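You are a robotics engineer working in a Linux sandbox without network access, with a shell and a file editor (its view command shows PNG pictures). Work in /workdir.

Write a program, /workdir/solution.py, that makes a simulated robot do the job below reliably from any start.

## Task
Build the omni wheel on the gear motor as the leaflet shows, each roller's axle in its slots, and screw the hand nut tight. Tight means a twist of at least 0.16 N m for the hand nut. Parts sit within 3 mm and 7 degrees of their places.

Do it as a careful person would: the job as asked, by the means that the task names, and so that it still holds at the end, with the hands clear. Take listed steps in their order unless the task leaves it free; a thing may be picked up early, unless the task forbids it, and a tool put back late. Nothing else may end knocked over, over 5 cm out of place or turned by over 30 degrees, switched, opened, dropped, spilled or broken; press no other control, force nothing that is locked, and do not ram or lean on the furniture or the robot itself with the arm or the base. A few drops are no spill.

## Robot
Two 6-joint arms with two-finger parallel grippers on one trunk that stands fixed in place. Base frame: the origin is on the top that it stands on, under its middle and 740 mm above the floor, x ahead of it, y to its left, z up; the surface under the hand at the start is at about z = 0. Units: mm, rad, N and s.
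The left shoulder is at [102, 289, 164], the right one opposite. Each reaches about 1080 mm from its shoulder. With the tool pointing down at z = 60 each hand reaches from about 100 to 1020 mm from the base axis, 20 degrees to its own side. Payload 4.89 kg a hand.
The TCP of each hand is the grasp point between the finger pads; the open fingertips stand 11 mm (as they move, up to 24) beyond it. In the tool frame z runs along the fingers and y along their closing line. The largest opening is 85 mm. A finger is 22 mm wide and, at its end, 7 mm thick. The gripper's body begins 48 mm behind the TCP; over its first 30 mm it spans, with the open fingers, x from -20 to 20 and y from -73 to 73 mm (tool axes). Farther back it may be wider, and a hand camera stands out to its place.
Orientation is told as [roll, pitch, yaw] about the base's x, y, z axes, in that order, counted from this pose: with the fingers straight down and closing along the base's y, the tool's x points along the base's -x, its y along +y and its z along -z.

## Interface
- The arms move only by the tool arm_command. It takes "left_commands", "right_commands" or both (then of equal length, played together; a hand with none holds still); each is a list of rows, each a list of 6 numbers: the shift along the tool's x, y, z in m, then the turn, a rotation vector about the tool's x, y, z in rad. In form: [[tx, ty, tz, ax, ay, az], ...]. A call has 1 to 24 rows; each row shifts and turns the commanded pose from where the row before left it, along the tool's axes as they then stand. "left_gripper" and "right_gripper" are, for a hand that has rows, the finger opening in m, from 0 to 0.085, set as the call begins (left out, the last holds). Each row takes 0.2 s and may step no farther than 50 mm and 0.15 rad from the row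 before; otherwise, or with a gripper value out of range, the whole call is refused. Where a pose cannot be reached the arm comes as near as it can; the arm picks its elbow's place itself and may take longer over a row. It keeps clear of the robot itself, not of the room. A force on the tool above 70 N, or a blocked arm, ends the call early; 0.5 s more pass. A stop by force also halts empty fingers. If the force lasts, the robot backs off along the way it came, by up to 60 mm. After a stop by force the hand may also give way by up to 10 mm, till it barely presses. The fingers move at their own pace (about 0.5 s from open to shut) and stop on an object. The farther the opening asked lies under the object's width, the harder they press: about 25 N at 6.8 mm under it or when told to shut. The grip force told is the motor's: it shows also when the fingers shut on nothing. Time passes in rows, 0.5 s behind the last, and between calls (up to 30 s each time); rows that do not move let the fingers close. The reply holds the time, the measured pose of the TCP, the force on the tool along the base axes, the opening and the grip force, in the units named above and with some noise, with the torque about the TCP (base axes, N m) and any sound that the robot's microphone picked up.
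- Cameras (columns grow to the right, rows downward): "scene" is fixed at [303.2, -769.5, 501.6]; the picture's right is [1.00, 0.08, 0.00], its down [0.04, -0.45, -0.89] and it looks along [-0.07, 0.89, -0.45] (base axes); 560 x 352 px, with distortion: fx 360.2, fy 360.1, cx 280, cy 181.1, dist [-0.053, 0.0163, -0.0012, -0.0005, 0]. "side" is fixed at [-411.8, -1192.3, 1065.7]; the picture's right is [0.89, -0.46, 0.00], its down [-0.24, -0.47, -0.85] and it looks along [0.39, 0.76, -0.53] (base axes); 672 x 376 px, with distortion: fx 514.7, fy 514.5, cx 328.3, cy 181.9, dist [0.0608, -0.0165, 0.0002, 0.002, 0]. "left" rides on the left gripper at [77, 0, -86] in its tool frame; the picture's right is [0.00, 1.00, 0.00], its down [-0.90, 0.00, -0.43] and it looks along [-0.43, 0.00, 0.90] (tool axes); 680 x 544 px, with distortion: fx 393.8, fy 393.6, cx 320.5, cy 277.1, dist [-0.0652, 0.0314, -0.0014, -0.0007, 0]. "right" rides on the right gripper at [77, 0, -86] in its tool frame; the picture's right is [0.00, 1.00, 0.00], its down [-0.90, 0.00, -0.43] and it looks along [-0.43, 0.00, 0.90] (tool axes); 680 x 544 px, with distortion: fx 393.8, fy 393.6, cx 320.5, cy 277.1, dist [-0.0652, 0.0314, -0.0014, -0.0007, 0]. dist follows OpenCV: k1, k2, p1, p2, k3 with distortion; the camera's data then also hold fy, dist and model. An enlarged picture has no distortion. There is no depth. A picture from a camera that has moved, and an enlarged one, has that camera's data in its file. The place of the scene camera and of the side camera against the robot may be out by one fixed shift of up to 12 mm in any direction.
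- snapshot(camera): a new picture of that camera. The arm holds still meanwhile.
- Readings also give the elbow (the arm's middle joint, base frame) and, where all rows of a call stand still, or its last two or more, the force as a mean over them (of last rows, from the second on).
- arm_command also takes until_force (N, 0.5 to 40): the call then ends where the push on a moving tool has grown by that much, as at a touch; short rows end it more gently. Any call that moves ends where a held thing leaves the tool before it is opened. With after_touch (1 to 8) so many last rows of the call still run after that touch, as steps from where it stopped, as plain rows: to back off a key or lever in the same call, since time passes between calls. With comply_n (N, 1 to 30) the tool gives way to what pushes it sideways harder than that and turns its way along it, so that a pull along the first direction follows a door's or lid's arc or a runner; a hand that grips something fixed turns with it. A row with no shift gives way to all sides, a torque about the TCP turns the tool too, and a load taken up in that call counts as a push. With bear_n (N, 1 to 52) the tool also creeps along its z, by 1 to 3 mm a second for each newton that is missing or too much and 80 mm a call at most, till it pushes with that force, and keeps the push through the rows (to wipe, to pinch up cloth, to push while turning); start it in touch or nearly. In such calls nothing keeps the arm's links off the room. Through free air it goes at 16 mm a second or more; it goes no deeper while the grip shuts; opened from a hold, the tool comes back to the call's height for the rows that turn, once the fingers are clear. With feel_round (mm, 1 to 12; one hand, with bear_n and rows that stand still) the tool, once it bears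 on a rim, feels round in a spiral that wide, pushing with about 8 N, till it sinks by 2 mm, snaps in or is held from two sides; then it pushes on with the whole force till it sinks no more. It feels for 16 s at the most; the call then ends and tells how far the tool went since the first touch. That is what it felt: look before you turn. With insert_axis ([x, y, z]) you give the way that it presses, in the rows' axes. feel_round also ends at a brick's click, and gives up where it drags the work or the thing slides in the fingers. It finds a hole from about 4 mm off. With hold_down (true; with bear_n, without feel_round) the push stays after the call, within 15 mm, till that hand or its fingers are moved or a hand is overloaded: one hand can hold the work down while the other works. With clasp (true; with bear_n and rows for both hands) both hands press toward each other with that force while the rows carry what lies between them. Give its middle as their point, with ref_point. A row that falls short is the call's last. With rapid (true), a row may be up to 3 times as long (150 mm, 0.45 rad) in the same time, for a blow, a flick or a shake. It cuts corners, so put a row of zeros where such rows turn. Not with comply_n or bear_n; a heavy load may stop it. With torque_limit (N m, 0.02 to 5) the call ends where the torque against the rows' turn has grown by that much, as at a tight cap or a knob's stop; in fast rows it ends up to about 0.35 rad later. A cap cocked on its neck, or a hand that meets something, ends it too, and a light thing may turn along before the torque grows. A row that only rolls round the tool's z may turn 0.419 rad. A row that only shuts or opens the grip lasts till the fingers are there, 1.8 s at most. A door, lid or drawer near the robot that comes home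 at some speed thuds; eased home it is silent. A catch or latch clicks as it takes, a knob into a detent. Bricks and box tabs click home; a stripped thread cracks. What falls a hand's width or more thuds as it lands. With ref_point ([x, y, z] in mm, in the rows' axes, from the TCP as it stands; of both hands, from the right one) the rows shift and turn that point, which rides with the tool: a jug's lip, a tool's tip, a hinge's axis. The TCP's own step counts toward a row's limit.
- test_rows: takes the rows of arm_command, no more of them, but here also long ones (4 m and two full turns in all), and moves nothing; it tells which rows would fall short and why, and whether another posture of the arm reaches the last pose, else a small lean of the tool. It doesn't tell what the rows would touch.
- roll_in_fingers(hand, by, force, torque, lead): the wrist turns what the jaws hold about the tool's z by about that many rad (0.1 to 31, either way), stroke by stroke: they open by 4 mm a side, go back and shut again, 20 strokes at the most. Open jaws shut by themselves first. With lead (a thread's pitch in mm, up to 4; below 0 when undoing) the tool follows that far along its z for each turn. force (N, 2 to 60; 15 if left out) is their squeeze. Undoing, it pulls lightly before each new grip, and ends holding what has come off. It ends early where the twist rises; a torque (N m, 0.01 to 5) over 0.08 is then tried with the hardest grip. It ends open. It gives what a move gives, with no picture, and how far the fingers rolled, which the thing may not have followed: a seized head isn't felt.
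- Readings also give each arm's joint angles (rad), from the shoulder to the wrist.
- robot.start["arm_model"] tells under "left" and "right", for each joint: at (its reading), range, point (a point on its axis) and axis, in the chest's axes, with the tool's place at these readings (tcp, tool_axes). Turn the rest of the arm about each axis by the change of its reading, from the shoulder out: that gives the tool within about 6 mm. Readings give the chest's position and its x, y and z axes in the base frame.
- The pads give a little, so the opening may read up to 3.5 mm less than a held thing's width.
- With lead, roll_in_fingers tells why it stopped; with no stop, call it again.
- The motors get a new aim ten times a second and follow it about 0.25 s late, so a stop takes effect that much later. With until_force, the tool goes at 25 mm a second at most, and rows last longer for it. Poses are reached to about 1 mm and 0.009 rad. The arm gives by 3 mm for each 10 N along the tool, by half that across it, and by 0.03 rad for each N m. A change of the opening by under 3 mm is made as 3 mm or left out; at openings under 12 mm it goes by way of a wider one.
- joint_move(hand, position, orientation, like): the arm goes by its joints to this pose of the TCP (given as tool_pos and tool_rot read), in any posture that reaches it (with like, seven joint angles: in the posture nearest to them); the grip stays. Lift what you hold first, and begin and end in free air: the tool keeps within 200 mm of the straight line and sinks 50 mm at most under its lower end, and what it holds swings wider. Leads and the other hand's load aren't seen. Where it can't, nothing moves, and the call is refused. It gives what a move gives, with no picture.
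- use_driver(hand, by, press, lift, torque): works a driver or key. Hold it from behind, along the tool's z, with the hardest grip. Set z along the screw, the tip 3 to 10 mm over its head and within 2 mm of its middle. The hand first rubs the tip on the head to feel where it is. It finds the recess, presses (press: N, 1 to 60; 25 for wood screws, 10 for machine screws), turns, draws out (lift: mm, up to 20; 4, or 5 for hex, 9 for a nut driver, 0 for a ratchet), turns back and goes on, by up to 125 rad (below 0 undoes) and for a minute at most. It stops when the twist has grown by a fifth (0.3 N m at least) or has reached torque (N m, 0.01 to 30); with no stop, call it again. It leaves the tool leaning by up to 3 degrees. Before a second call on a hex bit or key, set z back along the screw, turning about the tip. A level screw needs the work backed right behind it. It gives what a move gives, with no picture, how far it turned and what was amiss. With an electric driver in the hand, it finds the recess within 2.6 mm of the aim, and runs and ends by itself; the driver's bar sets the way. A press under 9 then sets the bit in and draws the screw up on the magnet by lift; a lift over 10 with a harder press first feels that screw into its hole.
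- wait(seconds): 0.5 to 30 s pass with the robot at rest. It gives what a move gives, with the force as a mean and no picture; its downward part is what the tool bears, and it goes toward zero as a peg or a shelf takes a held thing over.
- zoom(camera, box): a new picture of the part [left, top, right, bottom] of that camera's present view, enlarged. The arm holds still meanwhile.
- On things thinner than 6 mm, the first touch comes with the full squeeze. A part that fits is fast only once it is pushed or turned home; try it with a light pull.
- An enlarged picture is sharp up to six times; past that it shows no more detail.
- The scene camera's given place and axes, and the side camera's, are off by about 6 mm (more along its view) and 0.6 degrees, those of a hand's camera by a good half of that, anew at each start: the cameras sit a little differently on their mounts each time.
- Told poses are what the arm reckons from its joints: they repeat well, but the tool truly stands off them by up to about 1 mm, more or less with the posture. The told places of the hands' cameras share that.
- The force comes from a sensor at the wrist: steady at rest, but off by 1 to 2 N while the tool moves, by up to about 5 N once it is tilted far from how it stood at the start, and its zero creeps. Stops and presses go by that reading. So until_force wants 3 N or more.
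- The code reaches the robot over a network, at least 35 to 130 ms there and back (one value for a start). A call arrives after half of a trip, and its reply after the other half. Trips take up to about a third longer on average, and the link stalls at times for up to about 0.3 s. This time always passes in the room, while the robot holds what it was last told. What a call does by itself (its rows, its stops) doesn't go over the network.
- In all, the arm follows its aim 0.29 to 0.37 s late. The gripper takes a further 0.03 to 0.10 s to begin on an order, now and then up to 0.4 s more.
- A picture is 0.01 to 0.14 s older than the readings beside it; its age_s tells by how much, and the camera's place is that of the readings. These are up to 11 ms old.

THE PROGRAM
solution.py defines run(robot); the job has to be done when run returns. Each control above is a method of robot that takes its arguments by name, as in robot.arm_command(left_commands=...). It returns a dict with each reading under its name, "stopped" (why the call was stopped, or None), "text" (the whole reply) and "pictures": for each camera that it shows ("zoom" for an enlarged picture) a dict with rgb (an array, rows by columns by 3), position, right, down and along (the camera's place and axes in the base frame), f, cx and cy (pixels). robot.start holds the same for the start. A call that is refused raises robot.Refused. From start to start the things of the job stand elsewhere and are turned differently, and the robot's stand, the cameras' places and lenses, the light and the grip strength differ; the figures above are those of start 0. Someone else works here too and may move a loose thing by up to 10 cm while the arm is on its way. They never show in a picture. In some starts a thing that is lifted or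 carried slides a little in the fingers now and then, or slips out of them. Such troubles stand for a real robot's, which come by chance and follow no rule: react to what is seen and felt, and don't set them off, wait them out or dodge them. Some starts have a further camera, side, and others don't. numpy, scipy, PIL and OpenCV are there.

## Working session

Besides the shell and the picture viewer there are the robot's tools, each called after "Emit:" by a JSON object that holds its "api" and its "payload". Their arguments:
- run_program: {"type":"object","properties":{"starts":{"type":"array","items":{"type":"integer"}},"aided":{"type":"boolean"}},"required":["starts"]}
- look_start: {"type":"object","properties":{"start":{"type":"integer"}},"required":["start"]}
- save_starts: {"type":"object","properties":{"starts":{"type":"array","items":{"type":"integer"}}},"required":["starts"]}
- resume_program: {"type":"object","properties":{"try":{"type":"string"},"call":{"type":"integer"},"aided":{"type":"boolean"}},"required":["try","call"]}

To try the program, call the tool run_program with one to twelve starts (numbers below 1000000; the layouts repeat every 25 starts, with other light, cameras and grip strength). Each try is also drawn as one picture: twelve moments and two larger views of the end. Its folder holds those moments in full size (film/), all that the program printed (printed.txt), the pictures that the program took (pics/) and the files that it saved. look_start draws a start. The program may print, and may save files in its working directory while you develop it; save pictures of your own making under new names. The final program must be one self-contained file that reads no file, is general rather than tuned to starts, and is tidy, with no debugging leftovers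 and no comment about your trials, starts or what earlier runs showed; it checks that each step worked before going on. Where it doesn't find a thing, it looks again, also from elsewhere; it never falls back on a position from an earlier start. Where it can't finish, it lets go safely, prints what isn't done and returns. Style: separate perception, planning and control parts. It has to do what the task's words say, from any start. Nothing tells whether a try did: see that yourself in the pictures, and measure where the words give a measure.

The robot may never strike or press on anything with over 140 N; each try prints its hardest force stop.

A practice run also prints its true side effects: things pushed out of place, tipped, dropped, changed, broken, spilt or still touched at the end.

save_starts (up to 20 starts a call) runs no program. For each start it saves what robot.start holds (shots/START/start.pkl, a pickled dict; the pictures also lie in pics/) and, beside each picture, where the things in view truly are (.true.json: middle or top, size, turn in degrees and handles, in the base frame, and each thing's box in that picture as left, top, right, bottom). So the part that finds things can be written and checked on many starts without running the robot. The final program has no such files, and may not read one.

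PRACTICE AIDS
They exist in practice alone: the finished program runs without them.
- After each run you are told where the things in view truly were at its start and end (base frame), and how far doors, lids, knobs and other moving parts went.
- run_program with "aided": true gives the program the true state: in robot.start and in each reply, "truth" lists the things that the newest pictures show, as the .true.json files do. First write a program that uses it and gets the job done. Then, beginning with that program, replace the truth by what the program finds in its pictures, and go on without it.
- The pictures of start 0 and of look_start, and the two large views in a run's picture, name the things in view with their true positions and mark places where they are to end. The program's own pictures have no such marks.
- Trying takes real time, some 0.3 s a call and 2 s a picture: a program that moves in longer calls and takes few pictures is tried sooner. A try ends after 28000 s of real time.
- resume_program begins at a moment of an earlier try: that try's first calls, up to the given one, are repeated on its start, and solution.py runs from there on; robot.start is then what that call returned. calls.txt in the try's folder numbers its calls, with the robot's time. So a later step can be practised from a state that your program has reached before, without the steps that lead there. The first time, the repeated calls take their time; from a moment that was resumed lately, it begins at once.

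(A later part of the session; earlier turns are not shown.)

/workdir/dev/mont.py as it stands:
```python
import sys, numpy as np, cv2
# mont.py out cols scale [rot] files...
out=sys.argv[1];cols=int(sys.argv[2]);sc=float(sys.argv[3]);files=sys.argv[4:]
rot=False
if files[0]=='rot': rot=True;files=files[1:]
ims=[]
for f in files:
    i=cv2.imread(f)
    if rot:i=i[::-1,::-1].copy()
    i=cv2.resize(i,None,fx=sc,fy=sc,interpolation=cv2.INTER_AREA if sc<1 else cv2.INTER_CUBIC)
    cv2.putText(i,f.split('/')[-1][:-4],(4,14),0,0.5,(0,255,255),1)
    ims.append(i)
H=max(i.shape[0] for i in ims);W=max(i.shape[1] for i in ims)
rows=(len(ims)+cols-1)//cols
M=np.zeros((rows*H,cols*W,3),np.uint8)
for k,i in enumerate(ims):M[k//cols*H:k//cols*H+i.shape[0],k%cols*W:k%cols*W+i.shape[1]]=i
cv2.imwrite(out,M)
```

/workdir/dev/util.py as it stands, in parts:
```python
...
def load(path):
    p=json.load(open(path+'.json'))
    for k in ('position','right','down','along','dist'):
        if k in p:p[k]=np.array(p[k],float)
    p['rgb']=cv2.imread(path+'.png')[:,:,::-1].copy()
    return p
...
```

Emit:
{"api": "run_program", "payload": {"starts": [0,1,2,3,4,5,6,7,8,9,10,11]}}

```text
start 0: the program ran to its end; ended at 7 s after 8 calls; force stops 0; side effects: none; picture: runs/006_start0/film.png
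truly, at the start (base frame, mm): blue spoke plate middle [321.0, 495.0, 7.0], turned 2.0 degrees; roller middle [191.0, 274.0, 20.0], turned -106.0 degrees; roller middle [176.0, 225.0, 20.0], turned -106.0 degrees; roller middle [161.0, 175.0, 20.0], turned -106.0 degrees; roller middle [147.0, 125.0, 20.0], turned -106.0 degrees; roller middle [132.0, 75.0, 20.0], turned -106.0 degrees; white spoke plate middle [380.0, 187.0, 15.0], turned 10.0 degrees; roller middle [238.0, -16.0, 20.0], turned -90.0 degrees; roller middle [238.0, -68.0, 20.0], turned -90.0 degrees; roller middle [238.0, -120.0, 20.0], turned -90.0 degrees; roller middle [239.0, -172.0, 20.0], turned -90.0 degrees; roller middle [239.0, -225.0, 20.0], turned -90.0 degrees; green spoke plate middle [446.0, -239.0, 5.0], turned -175.0 degrees; hand nut middle [122.0, -44.0, 10.0], turned 175.0 degrees; leaflet middle [626.0, 97.0, 133.0], turned -93.0 degrees; roller holder middle [238.0, -121.0, 11.0], turned -90.0 degrees
truly, at the end (base frame, mm): blue spoke plate middle [321.0, 495.0, 7.0], turned 2.0 degrees; roller middle [191.0, 274.0, 20.0], turned -106.0 degrees; roller middle [176.0, 225.0, 20.0], turned -106.0 degrees; roller middle [161.0, 175.0, 20.0], turned -106.0 degrees; roller middle [147.0, 125.0, 20.0], turned -106.0 degrees; roller middle [132.0, 75.0, 20.0], turned -106.0 degrees; white spoke plate middle [380.0, 187.0, 15.0], turned 10.0 degrees; roller middle [238.0, -16.0, 20.0], turned -90.0 degrees; roller middle [238.0, -68.0, 20.0], turned -90.0 degrees; roller middle [238.0, -120.0, 20.0], turned -90.0 degrees; roller middle [239.0, -172.0, 20.0], turned -90.0 degrees; roller middle [239.0, -225.0, 20.0], turned -90.0 degrees; green spoke plate middle [446.0,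 -239.0, 5.0], turned -175.0 degrees; hand nut middle [122.0, -44.0, 10.0], turned 175.0 degrees; roller holder middle [238.0, -121.0, 11.0], turned -90.0 degrees; leaflet middle [626.0, 97.0, 133.0], turned -93.0 degrees
right go [ 370 -130  340] -> [369.4, -130.3, 339.2] [0.003, -0.002, 0.0] None [0.2, -0.1, -0.1] 85.1 []
right go [ 370 -130  340] -> [370.7, -130.2, 339.8] [0.003, 0.546, 0.003] None [-1.7, -1.1, 0.2] 85.1 []
left go [380 330 340] -> [379.3, 330.4, 339.5] [0.002, -0.003, -0.002] None [0.1, -0.1, 0.0] 85.1 []
left go [380 330 340] -> [379.8, 330.2, 340.0] [-0.002, 0.496, -0.003] None [-0.2, 0.2, -0.5] 85.1 []

start 1: the program ran to its end; ended at 7 s after 8 calls; force stops 0; side effects: none; picture: runs/006_start1/film.png
truly, at the start (base frame, mm): blue spoke plate middle [271.0, 426.0, 7.0], turned -94.0 degrees; roller middle [152.0, 299.0, 20.0], turned -114.0 degrees; roller middle [131.0, 251.0, 20.0], turned -114.0 degrees; roller middle [110.0, 203.0, 20.0], turned -114.0 degrees; roller middle [89.0, 156.0, 20.0], turned -114.0 degrees; roller middle [69.0, 108.0, 20.0], turned -114.0 degrees; white spoke plate middle [372.0, 193.0, 15.0], turned -58.0 degrees; roller middle [210.0, -61.0, 20.0], turned -105.0 degrees; roller middle [196.0, -112.0, 20.0], turned -105.0 degrees; roller middle [183.0, -162.0, 20.0], turned -105.0 degrees; roller middle [170.0, -212.0, 20.0], turned -105.0 degrees; roller middle [157.0, -264.0, 20.0], turned -105.0 degrees; green spoke plate middle [402.0, -56.0, 5.0], turned -113.0 degrees; hand nut middle [417.0, -227.0, 10.0], turned 78.0 degrees; leaflet middle [645.0, 75.0, 133.0], turned -88.0 degrees
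truly, at the end (base frame, mm): blue spoke plate middle [271.0, 426.0, 7.0], turned -94.0 degrees; roller middle [152.0, 299.0, 20.0], turned -114.0 degrees; roller middle [131.0, 251.0, 20.0], turned -114.0 degrees; roller middle [110.0, 203.0, 20.0], turned -114.0 degrees; roller middle [89.0, 156.0, 20.0], turned -114.0 degrees; roller middle [69.0, 108.0, 20.0], turned -114.0 degrees; white spoke plate middle [372.0, 193.0, 15.0], turned -58.0 degrees; roller middle [210.0, -61.0, 20.0], turned -105.0 degrees; roller middle [196.0, -112.0, 20.0], turned -105.0 degrees; roller middle [183.0, -162.0, 20.0], turned -105.0 degrees; roller middle [170.0, -212.0, 20.0], turned -105.0 degrees; roller middle [157.0, -264.0, 20.0], turned -105.0 degrees; green spoke plate middle [402.0, -56.0, 5.0], turned -113.0 degrees; hand nut middle [417.0, -227.0, 10.0], turned 78.0 degrees; roller holder middle [183.0, -163.0, 11.0], turned -105.0 degrees; leaflet middle [645.0, 75.0, 133.0], turned -88.0 degrees
right go [ 370 -130  340] -> [369.2, -130.4, 340.1] [0.002, -0.002, 0.0] None [0.3, 0.6, -0.1] 85.0 []
right go [ 370 -130  340] -> [369.9, -130.2, 340.8] [0.004, 0.548, 0.003] None [0.5, 0.3, -0.8] 85.0 []
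left go [380 330 340] -> [379.2, 330.7, 340.0] [0.004, 0.0, 0.0] None [-0.1, -0.2, 0.2] 85.0 []
left go [380 330 340] -> [379.7, 330.4, 340.0] [0.0, 0.501, -0.002] None [0.3, -0.1, -0.3] 85.0 []

start 2: the program ran to its end; ended at 7 s after 8 calls; force stops 0; side effects: none; picture: runs/006_start2/film.png
truly, at the start (base frame, mm): blue spoke plate middle [443.0, 483.0, 7.0], turned -127.0 degrees; roller middle [249.0, 385.0, 20.0], turned -95.0 degrees; roller middle [245.0, 333.0, 20.0], turned -95.0 degrees; roller middle [241.0, 281.0, 20.0], turned -95.0 degrees; roller middle [236.0, 229.0, 20.0], turned -95.0 degrees; roller middle [232.0, 177.0, 20.0], turned -95.0 degrees; white spoke plate middle [392.0, 230.0, 15.0], turned 171.0 degrees; roller middle [144.0, 28.0, 20.0], turned -85.0 degrees; roller middle [149.0, -24.0, 20.0], turned -85.0 degrees; roller middle [154.0, -76.0, 20.0], turned -85.0 degrees; roller middle [158.0, -127.0, 20.0], turned -85.0 degrees; roller middle [164.0, -181.0, 20.0], turned -85.0 degrees; green spoke plate middle [320.0, -209.0, 5.0], turned 159.0 degrees; hand nut middle [175.0, -270.0, 10.0], turned -167.0 degrees; leaflet middle [627.0, 94.0, 133.0], turned -87.0 degrees
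truly, at the end (base frame, mm): blue spoke plate middle [443.0, 483.0, 7.0], turned -127.0 degrees; roller middle [249.0, 385.0, 20.0], turned -95.0 degrees; roller middle [245.0, 333.0, 20.0], turned -95.0 degrees; roller middle [241.0, 281.0, 20.0], turned -95.0 degrees; roller middle [236.0, 229.0, 20.0], turned -95.0 degrees; roller middle [232.0, 177.0, 20.0], turned -95.0 degrees; white spoke plate middle [392.0, 230.0, 15.0], turned 171.0 degrees; roller middle [144.0, 28.0, 20.0], turned -85.0 degrees; roller middle [149.0, -24.0, 20.0], turned -85.0 degrees; roller middle [154.0, -76.0, 20.0], turned -85.0 degrees; roller middle [158.0, -127.0, 20.0], turned -85.0 degrees; roller middle [164.0, -181.0, 20.0], turned -85.0 degrees; green spoke plate middle [320.0, -209.0, 5.0], turned 159.0 degrees; hand nut middle [175.0, -270.0, 10.0], turned -167.0 degrees; roller holder middle [240.0, 280.0, 11.0], turned -95.0 degrees; roller holder middle [154.0, -76.0, 11.0], turned -85.0 degrees
right go [ 370 -130  340] -> [369.4, -129.9, 339.7] [0.002, -0.002, -0.002] None [-0.1, 0.1, -0.1] 85.2 []
right go [ 370 -130  340] -> [369.9, -129.4, 340.3] [0.004, 0.546, 0.002] None [-1.6, -0.1, -0.2] 85.2 []
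left go [380 330 340] -> [379.2, 330.4, 339.9] [0.002, -0.002, 0.0] None [-0.2, -0.4, -0.6] 85.2 []
left go [380 330 340] -> [380.1, 330.2, 340.0] [0.003, 0.501, 0.002] None [0.1, -0.9, 0.2] 85.2 []

start 3: the program ran to its end; ended at 6 s after 8 calls; force stops 0; side effects: none; picture: runs/006_start3/film.png
truly, at the start (base frame, mm): blue spoke plate middle [442.0, 476.0, 7.0], turned 76.0 degrees; roller middle [131.0, 291.0, 20.0], turned -94.0 degrees; roller middle [127.0, 239.0, 20.0], turned -94.0 degrees; roller middle [123.0, 187.0, 20.0], turned -94.0 degrees; roller middle [120.0, 135.0, 20.0], turned -94.0 degrees; roller middle [116.0, 83.0, 20.0], turned -94.0 degrees; white spoke plate middle [406.0, 188.0, 15.0], turned 25.0 degrees; roller middle [270.0, -27.0, 20.0], turned -94.0 degrees; roller middle [267.0, -79.0, 20.0], turned -94.0 degrees; roller middle [263.0, -131.0, 20.0], turned -94.0 degrees; roller middle [260.0, -183.0, 20.0], turned -94.0 degrees; roller middle [256.0, -236.0, 20.0], turned -94.0 degrees; green spoke plate middle [420.0, -189.0, 5.0], turned 1.0 degrees; hand nut middle [21.0, -147.0, 10.0], turned 46.0 degrees; leaflet middle [632.0, 35.0, 133.0], turned -93.0 degrees; roller holder middle [263.0, -132.0, 11.0], turned -94.0 degrees
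truly, at the end (base frame, mm): blue spoke plate middle [442.0, 476.0, 7.0], turned 76.0 degrees; roller middle [131.0, 291.0, 20.0], turned -94.0 degrees; roller middle [127.0, 239.0, 20.0], turned -94.0 degrees; roller middle [123.0, 187.0, 20.0], turned -94.0 degrees; roller middle [120.0, 135.0, 20.0], turned -94.0 degrees; roller middle [116.0, 83.0, 20.0], turned -94.0 degrees; white spoke plate middle [406.0, 188.0, 15.0], turned 25.0 degrees; roller middle [270.0, -27.0, 20.0], turned -94.0 degrees; roller middle [267.0, -79.0, 20.0], turned -94.0 degrees; roller middle [263.0, -131.0, 20.0], turned -94.0 degrees; roller middle [260.0, -183.0, 20.0], turned -94.0 degrees; roller middle [256.0, -236.0, 20.0], turned -94.0 degrees; green spoke plate middle [420.0, -189.0, 5.0], turned 1.0 degrees; hand nut middle [21.0, -147.0, 10.0], turned 46.0 degrees; roller holder middle [263.0, -132.0, 11.0], turned -94.0 degrees; leaflet middle [632.0, 35.0, 133.0], turned -93.0 degrees
right go [ 370 -130  340] -> [370.0, -130.0, 340.2] [0.002, -0.004, -0.002] None [0.1, 0.5, -0.6] 85.3 []
right go [ 370 -130  340] -> [371.0, -129.8, 340.7] [0.0, 0.552, -0.002] None [2.1, 0.7, 2.0] 85.3 []
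left go [380 330 340] -> [380.1, 329.9, 339.8] [0.0, -0.002, -0.002] None [-0.4, 0.2, -0.1] 85.3 []
left go [380 330 340] -> [380.2, 329.5, 340.6] [0.002, 0.496, -0.002] None [0.1, 1.0, 0.9] 85.3 []

start 4: the program ran to its end; ended at 7 s after 8 calls; force stops 0; side effects: none; picture: runs/006_start4/film.png
truly, at the start (base frame, mm): blue spoke plate middle [411.0, 465.0, 7.0], turned -153.0 degrees; roller middle [213.0, 309.0, 20.0], turned -112.0 degrees; roller middle [193.0, 261.0, 20.0], turned -112.0 degrees; roller middle [173.0, 213.0, 20.0], turned -112.0 degrees; roller middle [154.0, 165.0, 20.0], turned -112.0 degrees; roller middle [134.0, 117.0, 20.0], turned -112.0 degrees; white spoke plate middle [407.0, 188.0, 15.0], turned 75.0 degrees; roller middle [202.0, -20.0, 20.0], turned -97.0 degrees; roller middle [195.0, -72.0, 20.0], turned -97.0 degrees; roller middle [188.0, -123.0, 20.0], turned -97.0 degrees; roller middle [181.0, -175.0, 20.0], turned -97.0 degrees; roller middle [174.0, -228.0, 20.0], turned -97.0 degrees; green spoke plate middle [398.0, -55.0, 5.0], turned -31.0 degrees; hand nut middle [148.0, -337.0, 10.0], turned -175.0 degrees; leaflet middle [626.0, 42.0, 133.0], turned -88.0 degrees; roller holder middle [188.0, -124.0, 11.0], turned -97.0 degrees
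truly, at the end (base frame, mm): blue spoke plate middle [411.0, 465.0, 7.0], turned -153.0 degrees; roller middle [213.0, 309.0, 20.0], turned -112.0 degrees; roller middle [193.0, 261.0, 20.0], turned -112.0 degrees; roller middle [173.0, 213.0, 20.0], turned -112.0 degrees; roller middle [154.0, 165.0, 20.0], turned -112.0 degrees; roller middle [134.0, 117.0, 20.0], turned -112.0 degrees; white spoke plate middle [407.0, 188.0, 15.0], turned 75.0 degrees; roller middle [202.0, -20.0, 20.0], turned -97.0 degrees; roller middle [195.0, -72.0, 20.0], turned -97.0 degrees; roller middle [188.0, -123.0, 20.0], turned -97.0 degrees; roller middle [181.0, -175.0, 20.0], turned -97.0 degrees; roller middle [174.0, -228.0, 20.0], turned -97.0 degrees; green spoke plate middle [398.0, -55.0, 5.0], turned -31.0 degrees; hand nut middle [148.0, -337.0, 10.0], turned -175.0 degrees; roller holder middle [188.0, -124.0, 11.0], turned -97.0 degrees; leaflet middle [626.0, 42.0, 133.0], turned -88.0 degrees
right go [ 370 -130  340] -> [369.7, -129.7, 339.7] [0.004, 0.0, -0.002] None [-0.2, 0.3, -0.1] 85.1 []
right go [ 370 -130  340] -> [370.1, -129.7, 340.1] [0.005, 0.546, 0.002] None [-1.1, -0.5, 0.3] 85.1 []
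left go [380 330 340] -> [379.5, 329.9, 339.8] [0.002, -0.003, 0.0] None [0.5, -0.1, 0.4] 85.1 []
left go [380 330 340] -> [380.1, 329.6, 339.6] [0.005, 0.497, 0.002] None [-0.3, 0.6, -0.4] 85.1 []

start 5: the program ran to its end; ended at 7 s after 8 calls; force stops 0; side effects: none; picture: runs/006_start5/film.png
truly, at the start (base frame, mm): blue spoke plate middle [346.0, 459.0, 7.0], turned -86.0 degrees; roller middle [83.0, 309.0, 20.0], turned -72.0 degrees; roller middle [99.0, 259.0, 20.0], turned -72.0 degrees; roller middle [116.0, 210.0, 20.0], turned -72.0 degrees; roller middle [132.0, 161.0, 20.0], turned -72.0 degrees; roller middle [149.0, 111.0, 20.0], turned -72.0 degrees; white spoke plate middle [399.0, 147.0, 15.0], turned 63.0 degrees; roller middle [177.0, -9.0, 20.0], turned -82.0 degrees; roller middle [184.0, -61.0, 20.0], turned -82.0 degrees; roller middle [191.0, -112.0, 20.0], turned -82.0 degrees; roller middle [198.0, -164.0, 20.0], turned -82.0 degrees; roller middle [205.0, -217.0, 20.0], turned -82.0 degrees; green spoke plate middle [419.0, -142.0, 5.0], turned -101.0 degrees; hand nut middle [275.0, -305.0, 10.0], turned -5.0 degrees; leaflet middle [630.0, 65.0, 133.0], turned -90.0 degrees
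truly, at the end (base frame, mm): blue spoke plate middle [346.0, 459.0, 7.0], turned -86.0 degrees; roller middle [83.0, 309.0, 20.0], turned -72.0 degrees; roller middle [99.0, 259.0, 20.0], turned -72.0 degrees; roller middle [116.0, 210.0, 20.0], turned -72.0 degrees; roller middle [132.0, 161.0, 20.0], turned -72.0 degrees; roller middle [149.0, 111.0, 20.0], turned -72.0 degrees; white spoke plate middle [399.0, 147.0, 15.0], turned 63.0 degrees; roller middle [177.0, -9.0, 20.0], turned -82.0 degrees; roller middle [184.0, -61.0, 20.0], turned -82.0 degrees; roller middle [191.0, -112.0, 20.0], turned -82.0 degrees; roller middle [198.0, -164.0, 20.0], turned -82.0 degrees; roller middle [205.0, -217.0, 20.0], turned -82.0 degrees; green spoke plate middle [419.0, -142.0, 5.0], turned -101.0 degrees; hand nut middle [275.0, -305.0, 10.0], turned -5.0 degrees; roller holder middle [191.0, -113.0, 11.0], turned -82.0 degrees; leaflet middle [630.0, 65.0, 133.0], turned -90.0 degrees
right go [ 370 -130  340] -> [369.3, -130.1, 339.2] [0.002, -0.002, -0.002] None [0.5, 0.1, 0.7] 85.3 []
right go [ 370 -130  340] -> [369.8, -129.9, 340.7] [0.004, 0.548, 0.002] None [-0.8, -0.7, 0.2] 85.3 []
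left go [380 330 340] -> [379.2, 330.6, 339.6] [0.002, 0.0, 0.002] None [0.1, 0.5, 0.1] 85.3 []
left go [380 330 340] -> [379.6, 330.5, 339.9] [0.0, 0.499, 0.002] None [0.9, -0.2, 0.2] 85.3 []

start 6: the program ran to its end; ended at 6 s after 8 calls; force stops 0; side effects: none; picture: runs/006_start6/film.png
truly, at the start (base frame, mm): blue spoke plate middle [328.0, 478.0, 7.0], turned -109.0 degrees; roller middle [121.0, 308.0, 20.0], turned -81.0 degrees; roller middle [129.0, 257.0, 20.0], turned -81.0 degrees; roller middle [137.0, 205.0, 20.0], turned -81.0 degrees; roller middle [145.0, 154.0, 20.0], turned -81.0 degrees; roller middle [153.0, 102.0, 20.0], turned -81.0 degrees; white spoke plate middle [397.0, 218.0, 15.0], turned -104.0 degrees; roller middle [169.0, 6.0, 20.0], turned -94.0 degrees; roller middle [165.0, -46.0, 20.0], turned -94.0 degrees; roller middle [161.0, -98.0, 20.0], turned -94.0 degrees; roller middle [157.0, -150.0, 20.0], turned -94.0 degrees; roller middle [153.0, -203.0, 20.0], turned -94.0 degrees; green spoke plate middle [384.0, -28.0, 5.0], turned 146.0 degrees; hand nut middle [259.0, -283.0, 10.0], turned -76.0 degrees; leaflet middle [633.0, 107.0, 133.0], turned -92.0 degrees; roller holder middle [161.0, -98.0, 11.0], turned -94.0 degrees
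truly, at the end (base frame, mm): blue spoke plate middle [328.0, 478.0, 7.0], turned -109.0 degrees; roller middle [121.0, 308.0, 20.0], turned -81.0 degrees; roller middle [129.0, 257.0, 20.0], turned -81.0 degrees; roller middle [137.0, 205.0, 20.0], turned -81.0 degrees; roller middle [145.0, 154.0, 20.0], turned -81.0 degrees; roller middle [153.0, 102.0, 20.0], turned -81.0 degrees; white spoke plate middle [397.0, 218.0, 15.0], turned -104.0 degrees; roller middle [169.0, 6.0, 20.0], turned -94.0 degrees; roller middle [165.0, -46.0, 20.0], turned -94.0 degrees; roller middle [161.0, -98.0, 20.0], turned -94.0 degrees; roller middle [157.0, -150.0, 20.0], turned -94.0 degrees; roller middle [153.0, -203.0, 20.0], turned -94.0 degrees; green spoke plate middle [384.0, -28.0, 5.0], turned 146.0 degrees; hand nut middle [259.0, -283.0, 10.0], turned -76.0 degrees; roller holder middle [161.0, -98.0, 11.0], turned -94.0 degrees; leaflet middle [633.0, 107.0, 133.0], turned -92.0 degrees
right go [ 370 -130  340] -> [370.2, -130.0, 339.7] [0.006, 0.0, -0.002] None [0.6, 0.6, 0.3] 85.0 []
right go [ 370 -130  340] -> [370.5, -129.4, 341.0] [0.002, 0.548, 0.004] None [1.0, -1.7, -0.8] 85.0 []
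left go [380 330 340] -> [379.1, 330.0, 339.8] [0.001, 0.002, 0.0] None [0.0, -0.2, 0.1] 85.0 []
left go [380 330 340] -> [379.7, 330.5, 340.3] [0.001, 0.499, 0.0] None [-0.4, -0.4, -1.3] 85.0 []

start 7: the program ran to its end; ended at 6 s after 8 calls; force stops 0; side effects: none; picture: runs/006_start7/film.png
truly, at the start (base frame, mm): blue spoke plate middle [473.0, 430.0, 7.0], turned -2.0 degrees; roller middle [176.0, 339.0, 20.0], turned -104.0 degrees; roller middle [164.0, 288.0, 20.0], turned -104.0 degrees; roller middle [152.0, 238.0, 20.0], turned -104.0 degrees; roller middle [139.0, 187.0, 20.0], turned -104.0 degrees; roller middle [127.0, 137.0, 20.0], turned -104.0 degrees; white spoke plate middle [352.0, 241.0, 15.0], turned -94.0 degrees; roller middle [105.0, -21.0, 20.0], turned -59.0 degrees; roller middle [132.0, -65.0, 20.0], turned -59.0 degrees; roller middle [159.0, -109.0, 20.0], turned -59.0 degrees; roller middle [186.0, -154.0, 20.0], turned -59.0 degrees; roller middle [214.0, -200.0, 20.0], turned -59.0 degrees; green spoke plate middle [388.0, -73.0, 5.0], turned -93.0 degrees; hand nut middle [314.0, -336.0, 10.0], turned -170.0 degrees; leaflet middle [641.0, -56.0, 133.0], turned -92.0 degrees; roller holder middle [159.0, -110.0, 11.0], turned -59.0 degrees
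truly, at the end (base frame, mm): blue spoke plate middle [473.0, 430.0, 7.0], turned -2.0 degrees; roller middle [176.0, 339.0, 20.0], turned -104.0 degrees; roller middle [164.0, 288.0, 20.0], turned -104.0 degrees; roller middle [152.0, 238.0, 20.0], turned -104.0 degrees; roller middle [139.0, 187.0, 20.0], turned -104.0 degrees; roller middle [127.0, 137.0, 20.0], turned -104.0 degrees; white spoke plate middle [352.0, 241.0, 15.0], turned -94.0 degrees; roller middle [105.0, -21.0, 20.0], turned -59.0 degrees; roller middle [132.0, -65.0, 20.0], turned -59.0 degrees; roller middle [159.0, -109.0, 20.0], turned -59.0 degrees; roller middle [186.0, -154.0, 20.0], turned -59.0 degrees; roller middle [214.0, -200.0, 20.0], turned -59.0 degrees; green spoke plate middle [388.0, -73.0, 5.0], turned -93.0 degrees; hand nut middle [314.0, -336.0, 10.0], turned -170.0 degrees; leaflet middle [641.0, -56.0, 133.0], turned -92.0 degrees; roller holder middle [159.0, -110.0, 11.0], turned -59.0 degrees
right go [ 370 -130  340] -> [369.7, -130.2, 339.3] [0.004, 0.0, -0.001] None [-0.1, 0.0, -0.4] 85.2 []
right go [ 370 -130  340] -> [369.9, -129.5, 340.4] [0.002, 0.545, 0.002] None [1.6, 0.9, 2.7] 85.2 []
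left go [380 330 340] -> [379.6, 330.4, 339.8] [0.002, 0.0, 0.0] None [0.4, 0.1, 0.1] 85.2 []
left go [380 330 340] -> [380.2, 330.4, 340.5] [0.0, 0.496, -0.002] None [-1.2, -0.2, 0.4] 85.2 []

start 8: the program ran to its end; ended at 7 s after 8 calls; force stops 0; side effects: none; picture: runs/006_start8/film.png
truly, at the start (base frame, mm): blue spoke plate middle [307.0, 489.0, 7.0], turned -124.0 degrees; roller middle [144.0, 322.0, 20.0], turned -106.0 degrees; roller middle [130.0, 272.0, 20.0], turned -106.0 degrees; roller middle [115.0, 222.0, 20.0], turned -106.0 degrees; roller middle [101.0, 172.0, 20.0], turned -106.0 degrees; roller middle [87.0, 122.0, 20.0], turned -106.0 degrees; white spoke plate middle [334.0, 267.0, 15.0], turned -93.0 degrees; roller middle [143.0, -64.0, 20.0], turned -66.0 degrees; roller middle [164.0, -111.0, 20.0], turned -66.0 degrees; roller middle [186.0, -159.0, 20.0], turned -66.0 degrees; roller middle [207.0, -206.0, 20.0], turned -66.0 degrees; roller middle [229.0, -255.0, 20.0], turned -66.0 degrees; green spoke plate middle [396.0, 37.0, 5.0], turned -9.0 degrees; hand nut middle [314.0, -348.0, 10.0], turned -72.0 degrees; leaflet middle [607.0, 99.0, 133.0], turned -86.0 degrees
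truly, at the end (base frame, mm): blue spoke plate middle [307.0, 489.0, 7.0], turned -124.0 degrees; roller middle [144.0, 322.0, 20.0], turned -106.0 degrees; roller middle [130.0, 272.0, 20.0], turned -106.0 degrees; roller middle [115.0, 222.0, 20.0], turned -106.0 degrees; roller middle [101.0, 172.0, 20.0], turned -106.0 degrees; roller middle [87.0, 122.0, 20.0], turned -106.0 degrees; white spoke plate middle [334.0, 267.0, 15.0], turned -93.0 degrees; roller middle [143.0, -64.0, 20.0], turned -66.0 degrees; roller middle [164.0, -111.0, 20.0], turned -66.0 degrees; roller middle [186.0, -159.0, 20.0], turned -66.0 degrees; roller middle [207.0, -206.0, 20.0], turned -66.0 degrees; roller middle [229.0, -255.0, 20.0], turned -66.0 degrees; green spoke plate middle [396.0, 37.0, 5.0], turned -9.0 degrees; hand nut middle [314.0, -348.0, 10.0], turned -72.0 degrees; roller holder middle [186.0, -159.0, 11.0], turned -66.0 degrees; leaflet middle [607.0, 99.0, 133.0], turned -86.0 degrees
right go [ 370 -130  340] -> [369.9, -129.8, 339.9] [0.003, -0.004, -0.002] None [0.4, 0.3, 0.2] 85.2 []
right go [ 370 -130  340] -> [370.5, -129.8, 340.6] [0.005, 0.55, 0.003] None [-0.8, 0.8, -0.5] 85.2 []
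left go [380 330 340] -> [379.4, 330.5, 340.2] [0.004, 0.0, 0.002] None [-0.1, 0.0, 0.6] 85.2 []
left go [380 330 340] -> [379.5, 330.0, 340.5] [0.004, 0.496, 0.002] None [0.1, 0.4, 2.1] 85.2 []

start 9: the program ran to its end; ended at 6 s after 8 calls; force stops 0; side effects: none; picture: runs/006_start9/film.png
truly, at the start (base frame, mm): blue spoke plate middle [335.0, 359.0, 7.0], turned -172.0 degrees; roller middle [189.0, 362.0, 20.0], turned -101.0 degrees; roller middle [179.0, 311.0, 20.0], turned -101.0 degrees; roller middle [169.0, 260.0, 20.0], turned -101.0 degrees; roller middle [159.0, 209.0, 20.0], turned -101.0 degrees; roller middle [149.0, 158.0, 20.0], turned -101.0 degrees; white spoke plate middle [418.0, 135.0, 15.0], turned -92.0 degrees; roller middle [98.0, 79.0, 20.0], turned -89.0 degrees; roller middle [99.0, 27.0, 20.0], turned -89.0 degrees; roller middle [100.0, -25.0, 20.0], turned -89.0 degrees; roller middle [101.0, -77.0, 20.0], turned -89.0 degrees; roller middle [101.0, -131.0, 20.0], turned -89.0 degrees; green spoke plate middle [436.0, -160.0, 5.0], turned -116.0 degrees; hand nut middle [343.0, -327.0, 10.0], turned -64.0 degrees; leaflet middle [624.0, 177.0, 133.0], turned -84.0 degrees
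truly, at the end (base frame, mm): blue spoke plate middle [335.0, 359.0, 7.0], turned -172.0 degrees; roller middle [189.0, 362.0, 20.0], turned -101.0 degrees; roller middle [179.0, 311.0, 20.0], turned -101.0 degrees; roller middle [169.0, 260.0, 20.0], turned -101.0 degrees; roller middle [159.0, 209.0, 20.0], turned -101.0 degrees; roller middle [149.0, 158.0, 20.0], turned -101.0 degrees; white spoke plate middle [418.0, 135.0, 15.0], turned -92.0 degrees; roller middle [98.0, 79.0, 20.0], turned -89.0 degrees; roller middle [99.0, 27.0, 20.0], turned -89.0 degrees; roller middle [100.0, -25.0, 20.0], turned -89.0 degrees; roller middle [101.0, -77.0, 20.0], turned -89.0 degrees; roller middle [101.0, -131.0, 20.0], turned -89.0 degrees; green spoke plate middle [436.0, -160.0, 5.0], turned -116.0 degrees; hand nut middle [343.0, -327.0, 10.0], turned -64.0 degrees; leaflet middle [624.0, 177.0, 133.0], turned -84.0 degrees; roller holder middle [169.0, 259.0, 11.0], turned -101.0 degrees
right go [ 370 -130  340] -> [370.3, -129.6, 339.5] [0.0, -0.004, 0.004] None [0.4, 0.2, -0.2] 85.2 []
right go [ 370 -130  340] -> [370.1, -129.5, 340.6] [0.004, 0.548, 0.002] None [0.3, -0.7, -0.2] 85.2 []
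left go [380 330 340] -> [379.7, 330.1, 340.4] [0.003, 0.0, -0.002] None [0.3, -0.7, 0.8] 85.2 []
left go [380 330 340] -> [379.5, 329.9, 340.6] [-0.002, 0.499, -0.004] None [1.0, -2.0, -0.1] 85.2 []

start 10: the program ran to its end; ended at 8 s after 8 calls; force stops 0; side effects: none; picture: runs/006_start10/film.png
truly, at the start (base frame, mm): blue spoke plate middle [377.0, 533.0, 7.0], turned -64.0 degrees; roller middle [209.0, 479.0, 20.0], turned -97.0 degrees; roller middle [202.0, 427.0, 20.0], turned -97.0 degrees; roller middle [196.0, 376.0, 20.0], turned -97.0 degrees; roller middle [189.0, 324.0, 20.0], turned -97.0 degrees; roller middle [182.0, 272.0, 20.0], turned -97.0 degrees; white spoke plate middle [384.0, 180.0, 15.0], turned 176.0 degrees; roller middle [172.0, 4.0, 20.0], turned -97.0 degrees; roller middle [165.0, -47.0, 20.0], turned -97.0 degrees; roller middle [158.0, -99.0, 20.0], turned -97.0 degrees; roller middle [151.0, -151.0, 20.0], turned -97.0 degrees; roller middle [144.0, -204.0, 20.0], turned -97.0 degrees; green spoke plate middle [410.0, -41.0, 5.0], turned 110.0 degrees; hand nut middle [264.0, -158.0, 10.0], turned 66.0 degrees; leaflet middle [636.0, 86.0, 133.0], turned -87.0 degrees; roller holder middle [158.0, -100.0, 11.0], turned -97.0 degrees
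truly, at the end (base frame, mm): blue spoke plate middle [377.0, 533.0, 7.0], turned -64.0 degrees; roller middle [209.0, 479.0, 20.0], turned -97.0 degrees; roller middle [202.0, 427.0, 20.0], turned -97.0 degrees; roller middle [196.0, 376.0, 20.0], turned -97.0 degrees; roller middle [189.0, 324.0, 20.0], turned -97.0 degrees; roller middle [182.0, 272.0, 20.0], turned -97.0 degrees; white spoke plate middle [384.0, 180.0, 15.0], turned 176.0 degrees; roller middle [172.0, 4.0, 20.0], turned -97.0 degrees; roller middle [165.0, -47.0, 20.0], turned -97.0 degrees; roller middle [158.0, -99.0, 20.0], turned -97.0 degrees; roller middle [151.0, -151.0, 20.0], turned -97.0 degrees; roller middle [144.0, -204.0, 20.0], turned -97.0 degrees; green spoke plate middle [410.0, -41.0, 5.0], turned 110.0 degrees; hand nut middle [264.0, -158.0, 10.0], turned 66.0 degrees; roller holder middle [196.0, 375.0, 11.0], turned -97.0 degrees; roller holder middle [158.0, -100.0, 11.0], turned -97.0 degrees
right go [ 370 -130  340] -> [370.2, -129.9, 339.9] [0.004, 0.0, -0.002] None [-0.3, 0.7, 1.2] 85.0 []
right go [ 370 -130  340] -> [370.0, -130.1, 340.5] [0.002, 0.546, 0.002] None [0.3, 1.7, 1.1] 85.0 []
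left go [380 330 340] -> [379.0, 330.2, 340.9] [0.0, 0.0, -0.002] None [-0.7, 0.7, -0.4] 85.0 []
left go [380 330 340] -> [379.8, 330.3, 340.3] [0.0, 0.501, -0.002] None [-0.8, 0.0, 0.8] 85.0 []

start 11: the program ran to its end; ended at 7 s after 8 calls; force stops 0; side effects: none; picture: runs/006_start11/film.png
truly, at the start (base frame, mm): blue spoke plate middle [475.0, 483.0, 7.0], turned 73.0 degrees; roller middle [211.0, 312.0, 20.0], turned -114.0 degrees; roller middle [190.0, 265.0, 20.0], turned -114.0 degrees; roller middle [168.0, 217.0, 20.0], turned -114.0 degrees; roller middle [147.0, 170.0, 20.0], turned -114.0 degrees; roller middle [125.0, 123.0, 20.0], turned -114.0 degrees; white spoke plate middle [389.0, 215.0, 15.0], turned -31.0 degrees; roller middle [135.0, -18.0, 20.0], turned -62.0 degrees; roller middle [160.0, -64.0, 20.0], turned -62.0 degrees; roller middle [185.0, -109.0, 20.0], turned -62.0 degrees; roller middle [210.0, -155.0, 20.0], turned -62.0 degrees; roller middle [235.0, -202.0, 20.0], turned -62.0 degrees; green spoke plate middle [398.0, -39.0, 5.0], turned 85.0 degrees; hand nut middle [300.0, -372.0, 10.0], turned -146.0 degrees; leaflet middle [628.0, 67.0, 133.0], turned -84.0 degrees; roller holder middle [185.0, -110.0, 11.0], turned -62.0 degrees
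truly, at the end (base frame, mm): blue spoke plate middle [475.0, 483.0, 7.0], turned 73.0 degrees; roller middle [211.0, 312.0, 20.0], turned -114.0 degrees; roller middle [190.0, 265.0, 20.0], turned -114.0 degrees; roller middle [168.0, 217.0, 20.0], turned -114.0 degrees; roller middle [147.0, 170.0, 20.0], turned -114.0 degrees; roller middle [125.0, 123.0, 20.0], turned -114.0 degrees; white spoke plate middle [389.0, 215.0, 15.0], turned -31.0 degrees; roller middle [135.0, -18.0, 20.0], turned -62.0 degrees; roller middle [160.0, -64.0, 20.0], turned -62.0 degrees; roller middle [185.0, -109.0, 20.0], turned -62.0 degrees; roller middle [210.0, -155.0, 20.0], turned -62.0 degrees; roller middle [235.0, -202.0, 20.0], turned -62.0 degrees; green spoke plate middle [398.0, -39.0, 5.0], turned 85.0 degrees; hand nut middle [300.0, -372.0, 10.0], turned -146.0 degrees; roller holder middle [185.0, -110.0, 11.0], turned -62.0 degrees; leaflet middle [628.0, 67.0, 133.0], turned -84.0 degrees
right go [ 370 -130  340] -> [369.8, -130.0, 339.6] [0.005, 0.0, -0.002] None [0.1, 0.0, 0.4] 85.3 []
right go [ 370 -130  340] -> [370.8, -130.0, 340.1] [0.002, 0.55, 0.002] None [1.1, -0.1, 0.4] 85.3 []
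left go [380 330 340] -> [379.7, 329.9, 339.7] [0.004, -0.004, -0.002] None [0.8, 0.0, -0.2] 85.3 []
left go [380 330 340] -> [380.0, 330.4, 340.3] [0.004, 0.497, 0.002] None [1.0, 0.2, -0.3] 85.3 []
```

```bash
cd /workdir; F=""; for s in 0 3 5 9 10; do F="$F $(ls runs/006_start$s/pics/0*[1-9]*_{right,left}.png)"; done; python3 dev/mont.py v/a.png 4 0.7 $F; python3 - <<'E'
import json,glob,numpy as np
for s in range(25):
    th={}
    for f in glob.glob(f'shots/{s}/pics/*.true.json'):
        for t in json.load(open(f))['things']:
            if t['name']=='roller': th[tuple(t['centre'][:2])]=t['yaw']
    L=sorted(th,key=lambda c:np.hypot(c[0]-60,c[1]-420))
    print(s,len(L),[(int(c[0]),int(c[1]),int(np.hypot(c[0]-60,c[1]-420)),int(np.hypot(c[0]-60,c[1]+420))) for c in L[:2]],th[L[0]], 'last',L[-1],'minx',min(L))
E
```

```text
0 10 [(191, 274, 196, 706), (176, 225, 226, 655)] -106.0 last (239.0, -225.0) minx (132.0, 75.0)
1 10 [(152, 299, 152, 724), (131, 251, 183, 674)] -114.0 last (157.0, -264.0) minx (69.0, 108.0)
2 10 [(249, 385, 192, 826), (245, 333, 204, 775)] -95.0 last (164.0, -181.0) minx (144.0, 28.0)
3 10 [(131, 291, 147, 714), (127, 239, 193, 662)] -94.0 last (256.0, -236.0) minx (116.0, 83.0)
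4 10 [(213, 309, 189, 744), (193, 261, 207, 693)] -112.0 last (174.0, -228.0) minx (134.0, 117.0)
5 10 [(83, 309, 113, 729), (99, 259, 165, 680)] -72.0 last (205.0, -217.0) minx (83.0, 309.0)
6 10 [(121, 308, 127, 730), (129, 257, 177, 680)] -81.0 last (153.0, -203.0) minx (121.0, 308.0)
7 10 [(176, 339, 141, 767), (164, 288, 168, 715)] -104.0 last (214.0, -200.0) minx (105.0, -21.0)
8 10 [(144, 322, 129, 746), (130, 272, 163, 695)] -106.0 last (229.0, -255.0) minx (87.0, 122.0)
9 10 [(189, 362, 141, 792), (179, 311, 161, 740)] -101.0 last (101.0, -131.0) minx (98.0, 79.0)
10 10 [(202, 427, 142, 858), (196, 376, 142, 807)] -97.0 last (144.0, -204.0) minx (144.0, -204.0)
11 10 [(211, 312, 185, 747), (190, 265, 202, 697)] -114.0 last (235.0, -202.0) minx (125.0, 123.0)
12 10 [(160, 307, 150, 733), (161, 255, 193, 682)] -89.0 last (165.0, -173.0) minx (159.0, 36.0)
13 10 [(95, 310, 115, 730), (113, 261, 167, 683)] -69.0 last (99.0, -276.0) minx (95.0, 310.0)
14 10 [(184, 406, 124, 835), (188, 354, 144, 784)] -86.0 last (160.0, -257.0) minx (150.0, -48.0)
15 10 [(259, 407, 199, 850), (256, 355, 206, 799)] -94.0 last (223.0, -268.0) minx (162.0, -68.0)
16 10 [(185, 287, 182, 717), (178, 236, 218, 666)] -98.0 last (235.0, -300.0) minx (157.0, 81.0)
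17 10 [(167, 286, 171, 714), (142, 241, 196, 666)] -120.0 last (200.0, -182.0) minx (64.0, 106.0)
18 10 [(194, 395, 136, 825), (201, 446, 143, 877)] -98.0 last (180.0, -86.0) minx (120.0, 115.0)
19 10 [(109, 293, 136, 714), (115, 242, 186, 664)] -83.0 last (235.0, -250.0) minx (109.0, 293.0)
20 10 [(201, 288, 193, 721), (175, 243, 211, 672)] -120.0 last (193.0, -266.0) minx (98.0, 107.0)
21 10 [(148, 248, 193, 673), (140, 197, 236, 622)] -99.0 last (249.0, -323.0) minx (117.0, 42.0)
22 10 [(195, 374, 142, 805), (201, 323, 171, 756)] -83.0 last (268.0, -226.0) minx (195.0, 374.0)
23 10 [(210, 294, 195, 729), (203, 242, 228, 677)] -98.0 last (212.0, -339.0) minx (180.0, 88.0)
24 10 [(204, 304, 184, 738), (198, 252, 217, 686)] -96.0 last (212.0, -383.0) minx (181.0, 97.0)
```

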